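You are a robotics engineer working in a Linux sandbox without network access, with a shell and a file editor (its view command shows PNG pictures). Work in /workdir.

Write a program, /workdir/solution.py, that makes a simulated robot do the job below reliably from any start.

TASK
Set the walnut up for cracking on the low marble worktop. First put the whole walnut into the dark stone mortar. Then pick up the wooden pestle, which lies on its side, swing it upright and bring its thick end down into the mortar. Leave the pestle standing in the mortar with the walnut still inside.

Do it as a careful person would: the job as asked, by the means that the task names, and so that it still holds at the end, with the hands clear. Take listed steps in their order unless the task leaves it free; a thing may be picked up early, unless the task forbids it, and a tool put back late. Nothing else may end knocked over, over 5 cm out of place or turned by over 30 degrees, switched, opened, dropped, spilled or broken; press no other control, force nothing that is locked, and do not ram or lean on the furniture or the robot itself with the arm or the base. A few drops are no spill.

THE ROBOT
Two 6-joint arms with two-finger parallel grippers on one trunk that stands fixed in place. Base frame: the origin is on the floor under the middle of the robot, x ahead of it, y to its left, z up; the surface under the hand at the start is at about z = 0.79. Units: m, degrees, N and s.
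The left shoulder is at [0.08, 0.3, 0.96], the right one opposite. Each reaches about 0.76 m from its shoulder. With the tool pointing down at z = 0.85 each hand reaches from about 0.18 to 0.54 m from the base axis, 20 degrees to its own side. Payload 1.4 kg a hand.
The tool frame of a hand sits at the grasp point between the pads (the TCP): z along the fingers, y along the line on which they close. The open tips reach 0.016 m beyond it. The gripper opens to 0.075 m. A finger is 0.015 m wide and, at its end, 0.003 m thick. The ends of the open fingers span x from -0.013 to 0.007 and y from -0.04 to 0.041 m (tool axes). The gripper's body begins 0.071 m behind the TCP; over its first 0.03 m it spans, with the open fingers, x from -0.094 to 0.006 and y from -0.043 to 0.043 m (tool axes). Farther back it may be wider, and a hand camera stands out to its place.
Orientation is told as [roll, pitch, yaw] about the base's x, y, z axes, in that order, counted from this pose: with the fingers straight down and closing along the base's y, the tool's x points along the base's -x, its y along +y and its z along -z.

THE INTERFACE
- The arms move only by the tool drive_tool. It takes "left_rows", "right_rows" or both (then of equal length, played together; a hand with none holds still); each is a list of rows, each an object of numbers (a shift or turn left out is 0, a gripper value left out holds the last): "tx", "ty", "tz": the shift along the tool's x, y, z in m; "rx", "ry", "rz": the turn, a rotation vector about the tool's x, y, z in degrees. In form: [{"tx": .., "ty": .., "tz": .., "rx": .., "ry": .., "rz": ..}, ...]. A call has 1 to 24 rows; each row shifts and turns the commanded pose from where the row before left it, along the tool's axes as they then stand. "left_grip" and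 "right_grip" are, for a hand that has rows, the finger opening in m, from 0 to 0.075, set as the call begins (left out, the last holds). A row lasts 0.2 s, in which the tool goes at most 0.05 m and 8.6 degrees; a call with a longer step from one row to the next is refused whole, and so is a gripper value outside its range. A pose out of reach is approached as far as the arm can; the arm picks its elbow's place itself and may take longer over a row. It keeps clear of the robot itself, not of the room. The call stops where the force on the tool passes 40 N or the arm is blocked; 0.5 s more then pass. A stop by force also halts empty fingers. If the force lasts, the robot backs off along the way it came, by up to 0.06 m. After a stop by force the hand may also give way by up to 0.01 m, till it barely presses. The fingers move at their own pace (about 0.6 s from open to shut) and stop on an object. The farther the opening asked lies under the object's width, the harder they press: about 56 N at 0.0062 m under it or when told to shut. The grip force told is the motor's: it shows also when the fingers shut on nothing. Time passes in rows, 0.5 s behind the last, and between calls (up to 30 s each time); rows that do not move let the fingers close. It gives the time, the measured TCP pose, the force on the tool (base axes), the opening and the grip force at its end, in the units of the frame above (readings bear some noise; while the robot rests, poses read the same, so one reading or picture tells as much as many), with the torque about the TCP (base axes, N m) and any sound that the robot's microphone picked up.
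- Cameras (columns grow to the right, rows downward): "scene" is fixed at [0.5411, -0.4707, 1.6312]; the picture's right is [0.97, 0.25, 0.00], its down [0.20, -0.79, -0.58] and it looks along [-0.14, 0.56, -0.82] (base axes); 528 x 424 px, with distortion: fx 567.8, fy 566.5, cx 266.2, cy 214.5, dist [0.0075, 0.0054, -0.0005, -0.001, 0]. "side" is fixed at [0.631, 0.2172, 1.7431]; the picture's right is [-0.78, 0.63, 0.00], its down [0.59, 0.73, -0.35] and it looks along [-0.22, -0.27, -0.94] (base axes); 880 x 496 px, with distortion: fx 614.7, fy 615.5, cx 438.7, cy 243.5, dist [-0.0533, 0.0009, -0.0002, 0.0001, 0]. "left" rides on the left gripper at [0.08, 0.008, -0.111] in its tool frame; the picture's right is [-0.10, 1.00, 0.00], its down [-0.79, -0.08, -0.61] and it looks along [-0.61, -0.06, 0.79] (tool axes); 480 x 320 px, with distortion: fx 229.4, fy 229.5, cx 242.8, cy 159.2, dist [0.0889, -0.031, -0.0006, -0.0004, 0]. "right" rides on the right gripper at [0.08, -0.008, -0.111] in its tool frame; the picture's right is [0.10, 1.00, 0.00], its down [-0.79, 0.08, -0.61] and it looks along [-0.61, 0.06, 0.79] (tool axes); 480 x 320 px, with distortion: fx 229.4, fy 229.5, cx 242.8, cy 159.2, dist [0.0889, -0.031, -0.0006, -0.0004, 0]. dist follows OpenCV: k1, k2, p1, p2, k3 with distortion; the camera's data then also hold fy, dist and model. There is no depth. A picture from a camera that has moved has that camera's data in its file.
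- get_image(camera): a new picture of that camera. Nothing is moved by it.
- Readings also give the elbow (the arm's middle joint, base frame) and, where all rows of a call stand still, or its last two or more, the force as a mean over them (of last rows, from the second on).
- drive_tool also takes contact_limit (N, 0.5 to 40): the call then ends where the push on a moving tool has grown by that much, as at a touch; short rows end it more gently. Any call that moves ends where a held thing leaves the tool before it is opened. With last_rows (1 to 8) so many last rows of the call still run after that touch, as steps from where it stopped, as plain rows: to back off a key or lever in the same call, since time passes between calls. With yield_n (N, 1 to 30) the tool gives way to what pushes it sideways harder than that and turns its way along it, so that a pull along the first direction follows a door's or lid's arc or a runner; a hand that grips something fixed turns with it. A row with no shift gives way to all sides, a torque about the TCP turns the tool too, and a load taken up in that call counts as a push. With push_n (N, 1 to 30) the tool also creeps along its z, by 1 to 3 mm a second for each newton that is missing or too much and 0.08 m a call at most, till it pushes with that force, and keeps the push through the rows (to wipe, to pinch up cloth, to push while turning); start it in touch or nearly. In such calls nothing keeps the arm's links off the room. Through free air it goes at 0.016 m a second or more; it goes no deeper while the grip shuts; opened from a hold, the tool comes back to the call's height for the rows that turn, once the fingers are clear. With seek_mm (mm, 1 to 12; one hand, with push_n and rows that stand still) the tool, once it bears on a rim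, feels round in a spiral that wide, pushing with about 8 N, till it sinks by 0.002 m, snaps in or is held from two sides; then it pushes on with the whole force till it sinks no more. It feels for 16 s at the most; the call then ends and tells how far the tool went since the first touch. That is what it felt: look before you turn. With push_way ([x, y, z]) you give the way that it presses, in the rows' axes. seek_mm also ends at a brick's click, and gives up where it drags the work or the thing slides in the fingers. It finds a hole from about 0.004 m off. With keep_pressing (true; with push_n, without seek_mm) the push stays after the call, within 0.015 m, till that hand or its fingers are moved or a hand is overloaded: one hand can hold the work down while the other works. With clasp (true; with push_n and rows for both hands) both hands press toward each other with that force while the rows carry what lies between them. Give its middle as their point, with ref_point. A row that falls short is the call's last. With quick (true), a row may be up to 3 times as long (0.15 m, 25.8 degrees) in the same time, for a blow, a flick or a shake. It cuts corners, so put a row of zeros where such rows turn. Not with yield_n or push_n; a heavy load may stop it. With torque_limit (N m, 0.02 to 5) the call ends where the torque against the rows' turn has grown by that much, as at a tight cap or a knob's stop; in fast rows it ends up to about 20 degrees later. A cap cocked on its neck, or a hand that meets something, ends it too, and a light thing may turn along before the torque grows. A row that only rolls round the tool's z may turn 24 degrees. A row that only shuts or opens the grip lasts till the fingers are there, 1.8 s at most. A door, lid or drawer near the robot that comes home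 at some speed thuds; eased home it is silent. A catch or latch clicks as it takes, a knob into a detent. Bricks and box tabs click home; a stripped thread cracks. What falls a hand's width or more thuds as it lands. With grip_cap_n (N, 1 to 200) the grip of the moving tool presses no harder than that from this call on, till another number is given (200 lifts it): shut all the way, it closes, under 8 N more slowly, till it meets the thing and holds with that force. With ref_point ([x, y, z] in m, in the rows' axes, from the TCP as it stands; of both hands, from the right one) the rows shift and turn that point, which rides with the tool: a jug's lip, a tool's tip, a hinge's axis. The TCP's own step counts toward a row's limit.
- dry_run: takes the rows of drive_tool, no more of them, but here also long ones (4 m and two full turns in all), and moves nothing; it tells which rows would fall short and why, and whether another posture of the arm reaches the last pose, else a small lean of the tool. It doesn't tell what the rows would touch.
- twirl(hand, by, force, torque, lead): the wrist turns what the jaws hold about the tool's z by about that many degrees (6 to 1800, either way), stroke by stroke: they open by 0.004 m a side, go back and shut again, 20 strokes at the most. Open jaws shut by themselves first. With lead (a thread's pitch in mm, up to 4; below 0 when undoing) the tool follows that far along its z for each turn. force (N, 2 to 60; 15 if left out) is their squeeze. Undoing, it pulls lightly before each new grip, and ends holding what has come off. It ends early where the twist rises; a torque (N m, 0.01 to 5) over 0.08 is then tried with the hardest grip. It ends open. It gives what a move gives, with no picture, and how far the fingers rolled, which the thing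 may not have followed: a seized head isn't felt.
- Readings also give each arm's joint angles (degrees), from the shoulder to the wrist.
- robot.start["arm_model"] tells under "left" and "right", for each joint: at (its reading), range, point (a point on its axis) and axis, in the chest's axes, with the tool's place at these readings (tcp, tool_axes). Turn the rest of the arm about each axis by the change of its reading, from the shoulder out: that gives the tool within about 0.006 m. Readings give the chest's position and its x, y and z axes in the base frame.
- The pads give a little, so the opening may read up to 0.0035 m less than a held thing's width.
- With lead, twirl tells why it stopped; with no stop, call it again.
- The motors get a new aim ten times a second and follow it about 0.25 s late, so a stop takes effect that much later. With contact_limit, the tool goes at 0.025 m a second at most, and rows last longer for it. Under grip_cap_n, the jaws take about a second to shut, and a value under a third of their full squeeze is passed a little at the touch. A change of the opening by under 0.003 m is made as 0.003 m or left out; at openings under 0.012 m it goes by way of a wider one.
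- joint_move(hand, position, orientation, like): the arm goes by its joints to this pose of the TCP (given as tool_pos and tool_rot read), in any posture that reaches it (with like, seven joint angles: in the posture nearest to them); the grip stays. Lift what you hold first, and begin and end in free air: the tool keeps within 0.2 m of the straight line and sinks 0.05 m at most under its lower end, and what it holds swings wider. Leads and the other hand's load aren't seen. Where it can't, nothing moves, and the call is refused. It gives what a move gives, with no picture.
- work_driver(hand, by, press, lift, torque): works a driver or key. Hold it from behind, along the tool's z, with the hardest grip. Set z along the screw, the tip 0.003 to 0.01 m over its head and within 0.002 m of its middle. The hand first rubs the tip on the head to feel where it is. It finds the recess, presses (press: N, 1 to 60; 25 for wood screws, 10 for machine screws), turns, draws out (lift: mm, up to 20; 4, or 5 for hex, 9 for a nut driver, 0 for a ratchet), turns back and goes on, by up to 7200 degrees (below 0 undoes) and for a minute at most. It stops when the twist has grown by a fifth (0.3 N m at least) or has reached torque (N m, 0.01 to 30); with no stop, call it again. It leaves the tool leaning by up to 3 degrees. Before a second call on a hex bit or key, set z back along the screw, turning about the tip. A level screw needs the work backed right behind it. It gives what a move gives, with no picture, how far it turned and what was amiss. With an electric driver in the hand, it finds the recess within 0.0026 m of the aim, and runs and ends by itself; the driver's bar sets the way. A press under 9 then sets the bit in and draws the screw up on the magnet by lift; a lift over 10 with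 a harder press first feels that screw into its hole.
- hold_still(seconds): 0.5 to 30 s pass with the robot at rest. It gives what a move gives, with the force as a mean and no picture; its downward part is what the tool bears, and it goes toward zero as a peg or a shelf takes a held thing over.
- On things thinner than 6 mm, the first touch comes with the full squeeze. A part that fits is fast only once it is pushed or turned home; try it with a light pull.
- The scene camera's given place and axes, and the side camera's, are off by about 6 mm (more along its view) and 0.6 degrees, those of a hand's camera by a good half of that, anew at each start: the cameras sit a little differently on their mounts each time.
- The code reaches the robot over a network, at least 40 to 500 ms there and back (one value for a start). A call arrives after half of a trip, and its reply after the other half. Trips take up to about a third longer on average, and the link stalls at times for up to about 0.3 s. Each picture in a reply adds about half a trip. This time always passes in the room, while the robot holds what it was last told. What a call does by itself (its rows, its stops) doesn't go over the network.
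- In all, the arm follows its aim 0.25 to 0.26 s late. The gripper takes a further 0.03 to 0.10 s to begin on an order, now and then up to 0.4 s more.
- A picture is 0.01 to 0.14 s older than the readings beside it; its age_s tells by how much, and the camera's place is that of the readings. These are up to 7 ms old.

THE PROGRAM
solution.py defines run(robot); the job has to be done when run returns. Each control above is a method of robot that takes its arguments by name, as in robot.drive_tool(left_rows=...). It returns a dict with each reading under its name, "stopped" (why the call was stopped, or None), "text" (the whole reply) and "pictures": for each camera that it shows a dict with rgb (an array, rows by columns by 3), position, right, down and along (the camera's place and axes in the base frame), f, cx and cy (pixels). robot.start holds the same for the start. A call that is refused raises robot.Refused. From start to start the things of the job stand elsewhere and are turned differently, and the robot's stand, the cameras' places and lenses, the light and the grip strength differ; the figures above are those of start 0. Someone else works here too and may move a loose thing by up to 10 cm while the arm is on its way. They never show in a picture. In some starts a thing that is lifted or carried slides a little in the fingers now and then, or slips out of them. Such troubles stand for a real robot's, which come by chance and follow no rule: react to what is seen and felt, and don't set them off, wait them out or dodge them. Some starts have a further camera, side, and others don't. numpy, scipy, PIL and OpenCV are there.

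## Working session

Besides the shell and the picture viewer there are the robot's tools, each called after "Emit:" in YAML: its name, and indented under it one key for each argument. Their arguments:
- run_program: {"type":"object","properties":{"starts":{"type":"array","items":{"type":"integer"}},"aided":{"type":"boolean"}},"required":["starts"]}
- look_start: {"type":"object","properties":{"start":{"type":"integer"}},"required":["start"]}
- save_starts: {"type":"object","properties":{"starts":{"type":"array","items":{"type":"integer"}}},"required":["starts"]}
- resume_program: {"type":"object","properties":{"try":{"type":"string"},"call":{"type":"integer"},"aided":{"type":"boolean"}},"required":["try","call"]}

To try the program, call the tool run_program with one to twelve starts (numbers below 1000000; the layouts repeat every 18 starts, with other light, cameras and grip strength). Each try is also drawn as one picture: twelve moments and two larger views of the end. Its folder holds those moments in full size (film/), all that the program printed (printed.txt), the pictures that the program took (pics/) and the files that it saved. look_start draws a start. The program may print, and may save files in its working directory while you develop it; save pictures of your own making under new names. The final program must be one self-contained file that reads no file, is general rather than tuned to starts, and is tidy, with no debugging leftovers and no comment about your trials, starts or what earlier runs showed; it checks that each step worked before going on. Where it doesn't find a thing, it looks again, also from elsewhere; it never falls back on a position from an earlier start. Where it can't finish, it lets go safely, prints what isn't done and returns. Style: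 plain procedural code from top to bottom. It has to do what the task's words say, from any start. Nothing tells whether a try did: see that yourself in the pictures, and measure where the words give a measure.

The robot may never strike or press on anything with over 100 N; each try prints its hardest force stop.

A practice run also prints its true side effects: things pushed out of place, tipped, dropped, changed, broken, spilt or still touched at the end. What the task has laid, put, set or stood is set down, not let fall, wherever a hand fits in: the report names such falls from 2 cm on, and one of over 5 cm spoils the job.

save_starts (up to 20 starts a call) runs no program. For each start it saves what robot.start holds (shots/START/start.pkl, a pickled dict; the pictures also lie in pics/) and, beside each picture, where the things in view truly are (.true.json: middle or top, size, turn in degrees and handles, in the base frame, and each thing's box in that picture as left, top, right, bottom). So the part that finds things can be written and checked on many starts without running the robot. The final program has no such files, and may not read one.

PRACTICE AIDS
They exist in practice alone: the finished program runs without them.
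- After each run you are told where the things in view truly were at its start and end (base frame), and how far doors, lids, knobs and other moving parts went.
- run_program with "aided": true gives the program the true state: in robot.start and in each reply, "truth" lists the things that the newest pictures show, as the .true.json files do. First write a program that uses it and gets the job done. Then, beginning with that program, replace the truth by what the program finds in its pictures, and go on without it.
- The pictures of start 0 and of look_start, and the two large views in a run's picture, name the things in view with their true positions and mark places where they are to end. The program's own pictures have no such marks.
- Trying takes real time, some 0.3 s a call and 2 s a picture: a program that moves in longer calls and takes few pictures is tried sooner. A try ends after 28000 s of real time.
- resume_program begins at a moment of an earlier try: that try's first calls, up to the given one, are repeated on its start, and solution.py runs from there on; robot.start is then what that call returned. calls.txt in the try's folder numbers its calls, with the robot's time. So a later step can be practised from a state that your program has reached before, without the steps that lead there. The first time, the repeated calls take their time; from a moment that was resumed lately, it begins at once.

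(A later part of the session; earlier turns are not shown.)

Emit:
run_program:
  starts: [474435,6,19,2]

```text
start 474435: the program ran to its end; ended at 52 s after 37 calls; force stops 0; side effects: none; picture: runs/032_start474435/film.png
truly, at the start (base frame, m): walnut middle [0.486, -0.223, 0.806], turned -131.0 degrees; stone mortar middle [0.463, -0.109, 0.848], turned 11.0 degrees; pestle middle [0.5, 0.1, 0.807], turned 0.0 degrees; curtain ring middle [0.282, -0.302, 0.7], slid to 0.0 (shut 0.0, open 0.478); curtain ring middle [0.282, 0.268, 0.7], slid to 0.0 (shut 0.0, open 0.08); curtain ring middle [0.282, -0.19, 0.7], slid to 0.0 (shut 0.0, open 0.399); curtain ring middle [0.282, -0.416, 0.7], slid to 0.0 (shut 0.0, open 0.558); pecorino piece middle [0.57, -0.5, 0.825], turned -82.0 degrees; dry bread crust middle [0.625, -0.44, 0.825], turned -98.0 degrees; wooden board middle [0.6, -0.47, 0.8], turned -90.0 degrees; curtain ring middle [0.282, 0.126, 0.7], slid to 0.0 (shut 0.0, open 0.159); dry bread crust middle [0.625, -0.5, 0.825], turned -95.0 degrees
truly, at the end (base frame, m): walnut middle [0.47, -0.101, 0.835], turned 141.0 degrees; stone mortar middle [0.463, -0.109, 0.848], turned 11.0 degrees; pestle middle [0.5, 0.1, 0.807], turned 0.0 degrees; curtain ring middle [0.282, 0.268, 0.7], slid to 0.0 (shut 0.0, open 0.08); pecorino piece middle [0.57, -0.44, 0.825], turned -96.0 degrees; curtain ring middle [0.282, -0.302, 0.7], slid to 0.0 (shut 0.0, open 0.478); curtain ring middle [0.282, 0.126, 0.7], slid to 0.0 (shut 0.0, open 0.159); pecorino piece middle [0.57, -0.5, 0.825], turned -82.0 degrees; dry bread crust middle [0.625, -0.44, 0.825], turned -98.0 degrees; curtain ring middle [0.282, -0.19, 0.7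], slid to 0.0 (shut 0.0, open 0.399); wooden board middle [0.6, -0.47, 0.8], turned -90.0 degrees; curtain ring middle [0.282, -0.416, 0.7], slid to 0.0 (shut 0.0, open 0.558); dry bread crust middle [0.625, -0.5, 0.825], turned -95.0 degrees
truly, parts that move: curtain ring slides from 0 (shut) to 478 (open) mm: 0 at the start, 0 to 0 on the way, 0 at the end; curtain ring slides from 0 (shut) to 80 (open) mm: 0 at the start, 0 to 0 on the way, 0 at the end; curtain ring slides from 0 (shut) to 399 (open) mm: 0 at the start, 0 to 0 on the way, 0 at the end; curtain ring slides from 0 (shut) to 558 (open) mm: 0 at the start, 0 to 0 on the way, 0 at the end; curtain ring slides from 0 (shut) to 159 (open) mm: 0 at the start, 0 to 0 on the way, 0 at the end; curtain ring slides from 0 (shut) to 718 (open) mm: 0 at the start, 0 to 0 on the way, 0 at the end
The walnut is in the mortar and the pestle stands in it.

start 6: the program ran to its end; ended at 44 s after 36 calls; force stops 0; side effects: none; picture: runs/032_start6/film.png
truly, at the start (base frame, m): walnut middle [0.602, -0.191, 0.806], turned 150.0 degrees; stone mortar middle [0.645, 0.003, 0.848], turned 144.0 degrees; pestle middle [0.55, 0.2, 0.807], turned 0.0 degrees; curtain ring middle [0.332, 0.368, 0.7], slid to 0.0 (shut 0.0, open 0.08); curtain ring middle [0.332, 0.226, 0.7], slid to 0.0 (shut 0.0, open 0.159); curtain ring middle [0.332, -0.202, 0.7], slid to 0.0 (shut 0.0, open 0.478); curtain ring middle [0.332, -0.405, 0.7], slid to 0.0 (shut 0.0, open 0.638); pecorino piece middle [0.62, -0.34, 0.825], turned -96.0 degrees; pecorino piece middle [0.62, -0.4, 0.825], turned -82.0 degrees; curtain ring middle [0.332, -0.494, 0.7], slid to 0.0 (shut 0.0, open 0.718); curtain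 ring middle [0.332, 0.105, 0.7], slid to 0.0 (shut 0.0, open 0.239); wooden board middle [0.65, -0.37, 0.8], turned -90.0 degrees; curtain ring middle [0.332, -0.09, 0.7], slid to 0.0 (shut 0.0, open 0.399); dry bread crust middle [0.675, -0.34, 0.825], turned -98.0 degrees; dry bread crust middle [0.675, -0.4, 0.825], turned -95.0 degrees; bowl middle [0.665, -0.65, 0.821], turned 103.0 degrees
truly, at the end (base frame, m): walnut middle [0.661, 0.003, 0.835], turned 153.0 degrees; stone mortar middle [0.645, 0.003, 0.848], turned 144.0 degrees; pestle middle [0.55, 0.2, 0.807], turned 0.0 degrees; curtain ring middle [0.332, 0.368, 0.7], slid to 0.0 (shut 0.0, open 0.08); curtain ring middle [0.332, 0.226, 0.7], slid to 0.0 (shut 0.0, open 0.159); pecorino piece middle [0.62, -0.34, 0.825], turned -96.0 degrees; pecorino piece middle [0.62, -0.4, 0.825], turned -82.0 degrees; curtain ring middle [0.332, 0.105, 0.7], slid to 0.0 (shut 0.0, open 0.239); curtain ring middle [0.332, -0.405, 0.7], slid to 0.0 (shut 0.0, open 0.638); wooden board middle [0.65, -0.37, 0.8], turned -90.0 degrees; dry bread crust middle [0.675, -0.34, 0.825], turned -98.0 degrees; dry bread crust middle [0.675, -0.4, 0.825], turned -95.0 degrees; curtain ring middle [0.332, -0.494, 0.7], slid to 0.0 (shut 0.0, open 0.718)
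truly, parts that move: curtain ring slides from 0 (shut) to 80 (open) mm: 0 at the start, 0 to 0 on the way, 0 at the end; curtain ring slides from 0 (shut) to 159 (open) mm: 0 at the start, 0 to 0 on the way, 0 at the end; curtain ring slides from 0 (shut) to 478 (open) mm: 0 at the start, 0 to 0 on the way, 0 at the end; curtain ring slides from 0 (shut) to 638 (open) mm: 0 at the start, 0 to 0 on the way, 0 at the end; curtain ring slides from 0 (shut) to 718 (open) mm: 0 at the start, 0 to 0 on the way, 0 at the end; curtain ring slides from 0 (shut) to 239 (open) mm: 0 at the start, 0 to 0 on the way, 0 at the end; curtain ring slides from 0 (shut) to 399 (open) mm: 0 at the start, 0 to 0 on the way, 0 at the end; drum grater drum turns from 0 (shut) to 360 (open) degrees: 0 at the start, 0 to 0 on the way, 0 at the end
The walnut is in the mortar and the pestle stands in it.

start 19: the program ran to its end; ended at 81 s after 51 calls; force stops 0; side effects: none; picture: runs/032_start19/film.png
truly, at the start (base frame, m): walnut middle [0.649, -0.169, 0.806], turned 45.0 degrees; stone mortar middle [0.67, -0.04, 0.848], turned -70.0 degrees; pestle middle [0.6, 0.15, 0.807], turned 0.0 degrees; curtain ring middle [0.382, 0.318, 0.7], slid to 0.0 (shut 0.0, open 0.08); curtain ring middle [0.382, -0.252, 0.7], slid to 0.0 (shut 0.0, open 0.478); curtain ring middle [0.382, -0.366, 0.7], slid to 0.0 (shut 0.0, open 0.558); curtain ring middle [0.382, 0.176, 0.7], slid to 0.0 (shut 0.0, open 0.159); curtain ring middle [0.382, -0.455, 0.7], slid to 0.0 (shut 0.0, open 0.638); curtain ring middle [0.382, -0.14, 0.7], slid to 0.0 (shut 0.0, open 0.399); pecorino piece middle [0.67, -0.39, 0.825], turned -96.0 degrees; curtain ring middle [0.382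, -0.544, 0.7], slid to 0.0 (shut 0.0, open 0.718); curtain ring middle [0.382, 0.055, 0.7], slid to 0.0 (shut 0.0, open 0.239); curtain ring middle [0.382, -0.051, 0.7], slid to 0.0 (shut 0.0, open 0.319); pecorino piece middle [0.67, -0.45, 0.825], turned -82.0 degrees; wooden board middle [0.7, -0.42, 0.8], turned -90.0 degrees; dry bread crust middle [0.725, -0.39, 0.825], turned -98.0 degrees
truly, at the end (base frame, m): walnut middle [0.598, -0.092, 0.835], turned -74.0 degrees; stone mortar middle [0.602, -0.075, 0.848], turned -71.0 degrees; pestle middle [0.6, 0.15, 0.807], turned 0.0 degrees; curtain ring middle [0.382, 0.318, 0.7], slid to 0.0 (shut 0.0, open 0.08); curtain ring middle [0.382, 0.176, 0.7], slid to 0.0 (shut 0.0, open 0.159); curtain ring middle [0.382, -0.14, 0.7], slid to 0.0 (shut 0.0, open 0.399); pecorino piece middle [0.67, -0.39, 0.825], turned -96.0 degrees; curtain ring middle [0.382, 0.055, 0.7], slid to 0.0 (shut 0.0, open 0.239); pecorino piece middle [0.67, -0.45, 0.825], turned -82.0 degrees; wooden board middle [0.7, -0.42, 0.8], turned -90.0 degrees; dry bread crust middle [0.725, -0.39, 0.825], turned -98.0 degrees; curtain ring middle [0.382, -0.051, 0.7], slid to 0.0 (shut 0.0, open 0.319); dry bread crust middle [0.725, -0.45, 0.825], turned -95.0 degrees
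truly, parts that move: curtain ring slides from 0 (shut) to 80 (open) mm: 0 at the start, 0 to 0 on the way, 0 at the end; curtain ring slides from 0 (shut) to 478 (open) mm: 0 at the start, 0 to 0 on the way, 0 at the end; curtain ring slides from 0 (shut) to 558 (open) mm: 0 at the start, 0 to 0 on the way, 0 at the end; curtain ring slides from 0 (shut) to 159 (open) mm: 0 at the start, 0 to 0 on the way, 0 at the end; curtain ring slides from 0 (shut) to 638 (open) mm: 0 at the start, 0 to 0 on the way, 0 at the end; curtain ring slides from 0 (shut) to 399 (open) mm: 0 at the start, 0 to 0 on the way, 0 at the end; curtain ring slides from 0 (shut) to 718 (open) mm: 0 at the start, 0 to 0 on the way, 0 at the end; curtain ring slides from 0 (shut) to 239 (open) mm: 0 at the start, 0 to 0 on the way, 0 at the end
Trying again: the mortar has been moved.
The walnut is in the mortar and the pestle stands in it.

start 2: the program ran to its end; ended at 144 s after 60 calls; force stops 0; side effects: none; picture: runs/032_start2/film.png
truly, at the start (base frame, m): walnut middle [0.612, -0.102, 0.806], turned 3.0 degrees; stone mortar middle [0.441, -0.042, 0.848], turned 165.0 degrees; pestle middle [0.55, 0.15, 0.807], turned 0.0 degrees; curtain ring middle [0.332, 0.318, 0.7], slid to 0.0 (shut 0.0, open 0.08); curtain ring middle [0.332, -0.252, 0.7], slid to 0.0 (shut 0.0, open 0.478); curtain ring middle [0.332, -0.366, 0.7], slid to 0.0 (shut 0.0, open 0.558); curtain ring middle [0.332, 0.176, 0.7], slid to 0.0 (shut 0.0, open 0.159); pecorino piece middle [0.62, -0.39, 0.825], turned -96.0 degrees; curtain ring middle [0.332, -0.455, 0.7], slid to 0.0 (shut 0.0, open 0.638); curtain ring middle [0.332, -0.14, 0.7], slid to 0.0 (shut 0.0, open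 0.399); pecorino piece middle [0.62, -0.45, 0.825], turned -82.0 degrees; wooden board middle [0.65, -0.42, 0.8], turned -90.0 degrees; dry bread crust middle [0.675, -0.39, 0.825], turned -98.0 degrees; curtain ring middle [0.332, 0.055, 0.7], slid to 0.0 (shut 0.0, open 0.239); dry bread crust middle [0.675, -0.45, 0.825], turned -95.0 degrees; curtain ring middle [0.332, -0.051, 0.7], slid to 0.0 (shut 0.0, open 0.319)
truly, at the end (base frame, m): walnut middle [0.612, -0.102, 0.806], turned 3.0 degrees; stone mortar middle [0.499, -0.116, 0.848], turned 166.0 degrees; pestle middle [0.55, 0.15, 0.807], turned 0.0 degrees; curtain ring middle [0.332, -0.252, 0.7], slid to 0.0 (shut 0.0, open 0.478); curtain ring middle [0.332, -0.366, 0.7], slid to 0.0 (shut 0.0, open 0.558); pecorino piece middle [0.62, -0.39, 0.825], turned -96.0 degrees; curtain ring middle [0.332, 0.318, 0.7], slid to 0.0 (shut 0.0, open 0.08); pecorino piece middle [0.62, -0.45, 0.825], turned -82.0 degrees; curtain ring middle [0.332, 0.176, 0.7], slid to 0.0 (shut 0.0, open 0.159); curtain ring middle [0.332, -0.455, 0.7], slid to 0.0 (shut 0.0, open 0.638); curtain ring middle [0.332, -0.14, 0.7], slid to 0.0 (shut 0.0, open 0.399); wooden board middle [0.65, -0.42, 0.8], turned -90.0 degrees; dry bread crust middle [0.675, -0.39, 0.825], turned -98.0 degrees; dry bread crust middle [0.675, -0.45, 0.825], turned -95.0 degrees; curtain ring middle [0.332, 0.055, 0.7], slid to 0.0 (shut 0.0, open 0.239)
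truly, parts that move: curtain ring slides from 0 (shut) to 80 (open) mm: 0 at the start, 0 to 0 on the way, 0 at the end; curtain ring slides from 0 (shut) to 478 (open) mm: 0 at the start, 0 to 0 on the way, 0 at the end; curtain ring slides from 0 (shut) to 558 (open) mm: 0 at the start, 0 to 0 on the way, 0 at the end; curtain ring slides from 0 (shut) to 159 (open) mm: 0 at the start, 0 to 0 on the way, 0 at the end; curtain ring slides from 0 (shut) to 638 (open) mm: 0 at the start, 0 to 0 on the way, 0 at the end; curtain ring slides from 0 (shut) to 399 (open) mm: 0 at the start, 0 to 0 on the way, 0 at the end; curtain ring slides from 0 (shut) to 239 (open) mm: 0 at the start, 0 to 0 on the way, 0 at the end; curtain ring slides from 0 (shut) to 319 (open) mm: 0 at the start, 0 to 0 on the way, 0 at the end
Trying again: the walnut is no longer where it was seen.
Trying again: the left hand cannot get at the walnut.
Trying again: the left hand cannot get at the walnut.
Trying again: the left hand cannot get at the walnut.
Trying again: the left hand cannot get at the walnut.
Trying again: the left hand cannot get at the walnut.
Trying again: the left hand cannot get at the walnut.
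Trying again: the left hand cannot get at the walnut.
Trying again: the left hand cannot get at the walnut.
Trying again: the left hand cannot get at the walnut.
Trying again: the left hand cannot get at the walnut.
Trying again: the left hand cannot get at the walnut.
Not done: the walnut has not been seen in the mortar, and the pestle has not been stood beside it.
```

```bash
cd /workdir; for r in 474435 6 19 2; do echo == $r; grep -v "still?\|^scene\|^side\|travel\|pestle" runs/032_start$r/trace.txt | grep -A13 "^target forced" | cut -c1-175; done
```

```text
== 474435
target forced -0.011
    c20 t27 r n4 {'right_grip': 0.0, 'grip_cap_n': 30} -> [0.4836, -0.2402, 0.8095] [0.7, -35.4, 100.1] gap 0.0311 F[-3.9, 1.2, 0.5] 
    c21 t29 r n5  -> [0.4952, -0.2408, 0.8442] [-5.2, -34.5, 103.5] gap 0.0311 F[-2.7, 1.2, -1.9] 
held #11 walnut [ 0.494  -0.2335  0.8423] [-0.18  0.98 -0.01] q 0.87 seen 0.54 fill 0.91 apart 0.72 strain 0.6 
load [-0.0026 -0.      0.005 ] [-0.815  0.     0.579] -> [-0.0051  0.      0.0058] [-0.815 -0.     0.579]
    c23 t35 r n24  -> [0.4471, -0.1169, 0.9988] [0.1, -11.3, 25.4] gap 0.0308 F[-0.8, -0.8, -0.7] 
close #12 mortar [ 0.4596 -0.1084  0.8466] [ 0.03 -0.01  1.  ] q 0.69 seen 0.76 fill 0.96 apart 0.87 strain 0.7 
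held #13 walnut [ 0.4545 -0.1133  0.9939] [ 0.82  0.39 -0.41] q 0.97 seen 0.53 fill 0.93 apart 0.84 strain 0.6 
load [-0.0051  0.      0.0058] [-0.815 -0.     0.579] -> [-0.0071  0.      0.0064] [-0.815 -0.     0.579]
release 0.8630328250527383 [0.868, 15.0, 0.0, 0.008, 25.0] [ 0.452  -0.1121  0.8729]
    c26 t38 r n7  -> [0.4434, -0.1172, 0.9441] [-0.3, -13.9, 25.7] gap 0.0308 F[9.4, 3.5, 1.8] 
    c30 t41 r n4  -> [0.4475, -0.1146, 0.9216] [-0.2, -15.3, 25.6] gap 0.0308 F[4.0, 1.8, 1.3] 
    c31 t42 r n5  -> [0.4508, -0.1127, 0.8998] [-0.2, -16.3, 25.7] gap 0.0308 F[3.5, 0.7, 2.3] 
    c32 t44 r n4  -> [0.4508, -0.1128, 0.8724] [-0.1, -15.0, 25.6] gap 0.0308 F[1.4, -1.2, 2.4] 
== 6
target forced -0.011
    c18 t24 r n4 {'right_grip': 0.0, 'grip_cap_n': 30} -> [0.5838, -0.1966, 0.8061] [-0.1, -19.5, 11.7] gap 0.0282 F[-1.9, -0.5, -0.6] 
    c19 t25 r n5  -> [0.5935, -0.1947, 0.8449] [-0.1, -23.5, 11.7] gap 0.0282 F[0.3, 0.0, -2.1] 
held #10 walnut [ 0.6057 -0.1922  0.846 ] [0.98 0.2  0.07] q 0.91 seen 0.47 fill 0.91 apart 1.00 strain 2.0 
load [-0.0018 -0.      0.0083] [-0.943  0.     0.334] -> [-0.0118 -0.0001  0.0039] [-0.943 -0.     0.334]
    c21 t28 r n8  -> [0.5804, -0.0279, 0.985] [-0.3, -42.4, 27.9] gap 0.0282 F[-11.8, -6.0, -5.4] 
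    c22 t29 r n2  -> [0.5804, -0.0278, 0.9647] [-0.3, -39.8, 27.6] gap 0.0279 F[-6.6, -3.9, -2.6] 
close #11 mortar [ 0.6441 -0.0033  0.8417] [0.04 0.03 1.  ] q 0.78 seen 0.69 fill 0.87 apart 0.99 strain 1.2 
held #12 walnut [ 0.5907 -0.0225  0.9684] [0.83 0.43 0.35] q 0.82 seen 0.44 fill 0.88 apart 0.54 strain 0.6 
load [-0.0118 -0.0001  0.0039] [-0.943 -0.     0.334] -> [-0.0113 -0.0001  0.0045] [-0.943  0.     0.334]
release 0.8944039230588824 [0.897, 50.0, 0.015, 0.007, 18.0] [ 0.6479 -0.0013  0.8908]
    c25 t32 r n4  -> [0.628, -0.0104, 0.9434] [-0.2, -49.9, 27.1] gap 0.0279 F[0.8, 0.9, 1.8] 
    c29 t34 r n4  -> [0.6337, -0.0082, 0.919] [0.0, -49.6, 26.9] gap 0.0279 F[-6.1, -3.1, 0.0] 
    c30 t35 r n3  -> [0.6422, -0.0044, 0.8989] [0.0, -49.4, 26.9] gap 0.0279 F[-15.7, -7.0, -1.4] 
== 19
target forced -0.011
    c33 t55 r n4 {'right_grip': 0.0, 'grip_cap_n': 30} -> [0.6425, -0.188, 0.8103] [-15.8, -48.2, 94.0] gap 0.0267 F[-0.3, -0.3, 0.2] 
    c34 t56 r n5  -> [0.6487, -0.1893, 0.8395] [-20.1, -47.8, 97.2] gap 0.0264 F[11.0, -0.1, -2.4] 
held #19 walnut [ 0.6525 -0.1727  0.8335] [0.14 0.99 0.  ] q 0.87 seen 0.48 fill 0.90 apart 0.72 strain 0.6 
load [-0.0062 -0.      0.0171] [-0.652  0.     0.758] -> [-0.0063 -0.0001  0.0169] [-0.652 -0.     0.758]
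    c36 t62 r n19  -> [0.5571, -0.0943, 0.9776] [-0.4, -30.5, 22.8] gap 0.0264 F[-1.4, -1.5, -2.4] 
close #20 mortar [ 0.6041 -0.0723  0.8508] [-0.02  0.    1.  ] q 0.76 seen 0.69 fill 0.86 apart 0.90 strain 0.7 
held #21 walnut [ 0.5707 -0.0887  0.967 ] [ 0.87  0.36 -0.32] q 0.69 seen 0.48 fill 0.92 apart 0.79 strain 0.3 
load [-0.0063 -0.0001  0.0169] [-0.652 -0.     0.758] -> [-0.0073 -0.      0.0166] [-0.652 -0.     0.758]
release 0.8678042573295535 [0.868, 35.0, 0.02, 0.007, 18.0] [ 0.6083 -0.0706  0.8779]
    c39 t64 r n2  -> [0.5848, -0.082, 0.971] [-0.3, -36.2, 22.7] gap 0.0264 F[-12.4, -6.1, -4.6] 
    c40 t65 r n2  -> [0.5871, -0.0806, 0.9543] [0.0, -35.0, 22.5] gap 0.0264 F[-3.7, -1.8, -0.1] 
    c44 t69 r n5  -> [0.5952, -0.0757, 0.9236] [-0.1, -34.7, 22.8] gap 0.0264 F[-2.5, -1.8, -0.1] 
    c45 t70 r n4  -> [0.6021, -0.0726, 0.8955] [0.1, -34.9, 22.5] gap 0.0264 F[0.7, 0.1, 0.9] 
== 2
```

```bash
cd /workdir; cat dev/t31.py; cat dev/t30.py; cat dev/tplan.py | head -30
```

```text
import sys; sys.path.insert(0,'dev')
from tfind import *
exec(open('src/c_plan.py').read())
from multiprocessing import Pool
from collections import Counter
s,T=load(0); job=mkjob(s)
L=[{n:np.array(load(i)[1][NM[n]]['centre'][:2]) for n in NM} for i in range(18)]
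def wide(job,hand):
    walnut=job.things['walnut']
    swing,pitch,roll=combinations(range(-135,136,15),range(0,61,5),range(-105,106,15))
    axes=aim(bearing(job,hand,walnut.middle)+swing,pitch,roll)
    axes=axes[(np.abs(axes[:,2,1])<0.3)&(axes[:,2,0]<0.3)]
    axes=axes[spare_reach(job,hand,walnut.middle,axes)>3]
    if not len(axes): return -np.inf
    return rate_grasps(job,hand,'walnut',walnut.middle,axes).max()
def one(k):
    rng=np.random.default_rng(k); P=dict(L[k%18]); n=('mortar','walnut','pestle')[(k//18)%3]
    P[n]=P[n]+rng.uniform(.04,.1)*heading(rng.uniform(0,360))[:2]
    job.things={m:resting(m,*P[m]) for m in P}
    if np.linalg.norm(P['mortar']-P['walnut'])<.075 or pestle_distance(job.things['pestle'],job.things['mortar'].middle*[1,1,0]+[0,0,.806])<.06: return None
    if P['mortar'][0]<.38 or P['walnut'][0]<.33: return None
    rel={h:plan_walnut_release(job,h,PAD)[0]<np.inf for h in HANDS}; g0={h:plan_walnut_grasp(job,h)[0]>-np.inf for h in HANDS}
    res='ok' if any(rel[h] and g0[h] for h in HANDS) else None
    if res is None:
        g1={h:wide(job,h)>-np.inf for h in HANDS}
        res='norelease' if not any(rel.values()) else 'wide' if any(rel[h] and g1[h] for h in HANDS) else 'handover' if any(g1.values()) else 'nograsp'
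    st=any(plan_stand(job,h,pestle_in_hand(WAIST,0))[0]>-np.inf for h in HANDS); f=any(plan_fetch(job,h)[0]>-np.inf for h in HANDS)
    return n,res,st,f,k%18,P['mortar'].round(3),P['walnut'].round(3),P['pestle'].round(3)
if __name__=='__main__':
    R=[r for r in Pool(2).map(one,range(18*3*int(sys.argv[1]))) if r]
    for k,v in sorted(Counter(r[:4] for r in R).items()): print(k,v)
    for r in R:
        if r[1] not in('ok',) or not r[2] or not r[3]: print(*r)
import sys; sys.path.insert(0,'dev')
from tfind import *
exec(open('src/c_plan.py').read())
from multiprocessing import Pool
s,T=load(0); job=mkjob(s)
def wide(job,hand):
    walnut=job.things['walnut']
    swing,pitch,roll=combinations(range(-135,136,15),range(0,76,7),range(-105,106,15))
    axes=aim(bearing(job,hand,walnut.middle)+swing,pitch,roll)
    axes=axes[(np.abs(axes[:,2,1])<0.3)&(axes[:,2,0]<0.3)]
    axes=axes[spare_reach(job,hand,walnut.middle,axes)>3]
    if not len(axes): return -np.inf
    return rate_grasps(job,hand,'walnut',walnut.middle,axes).max()
def one(m):
    job.things={'mortar':resting('mortar',*m)}; out=[]
    for mode in (0,1,2):
        OPENING['walnut']=.065 if mode<2 else .046; row=[]
        for a in range(0,360,30):
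            ok=None
            for r in (.16,.145,.13,.115,.1,.09,.08,.07,.06):
                job.things['walnut']=resting('walnut',*(np.r_[m]+r*heading(float(a))[:2]))
                if max((plan_walnut_grasp(job,h)[0] if mode==0 else wide(job,h)) for h in HANDS)>-np.inf: ok=r
                else: break
            row.append('%3d'%(ok*1e3) if ok else ' --')
        out.append('%s mode %d: %s'%(m,mode,' '.join(row)))
    return '\n'.join(out)
if __name__=='__main__':
    print('                      ',' '.join('%3d'%a for a in range(0,360,30)))
    for r in Pool(2).map(one,[(.44,-.05),(.52,-.11),(.62,-.05),(.71,-.05)]): print(r)
import sys,time; sys.path.insert(0,'dev')
import util; from mont import mont
exec(''.join(open('src/%s.py'%n).read() for n in ['a_head','b_vision','c_plan']))
NM={'mortar':'stone mortar','walnut':'walnut','pestle':'pestle'}
def mkjob(i):
    s,T=util.load(i)
    return SimpleNamespace(reading=s,arms={h:arm_geometry(s,h) for h in HANDS},camera_shift={h:np.zeros(3) for h in HANDS},things={n:resting(n,*T[NM[n]]['centre'][:2],T[NM[n]]['yaw']) for n in NM})
if __name__=='__main__':
  for i in range(18):
    job=mkjob(i); o='%2d'%i; t0=time.time()
    for h in HANDS:
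        DBG.clear(); p,A,z=plan_walnut_release(job,h,PAD); o+=' | %s z %.3f %s'%(h[0],z,DBG[:1])
        g,sc=plan_pestle_grasp(job,h)
        if g:
            load=in_tool(job.things['pestle'],grasp_position(along_axis(job.things['pestle'],g[0]),g[1]),g[1]); st,s2=plan_stand(job,h,load)
            o+=' P %.2f s %.3f tilt %2.0f stand %.2f %s'%(sc,g[0],angle_between(g[1][:,2],-UP),s2,DBG)
    print(o,'%.1fs'%(time.time()-t0))
```

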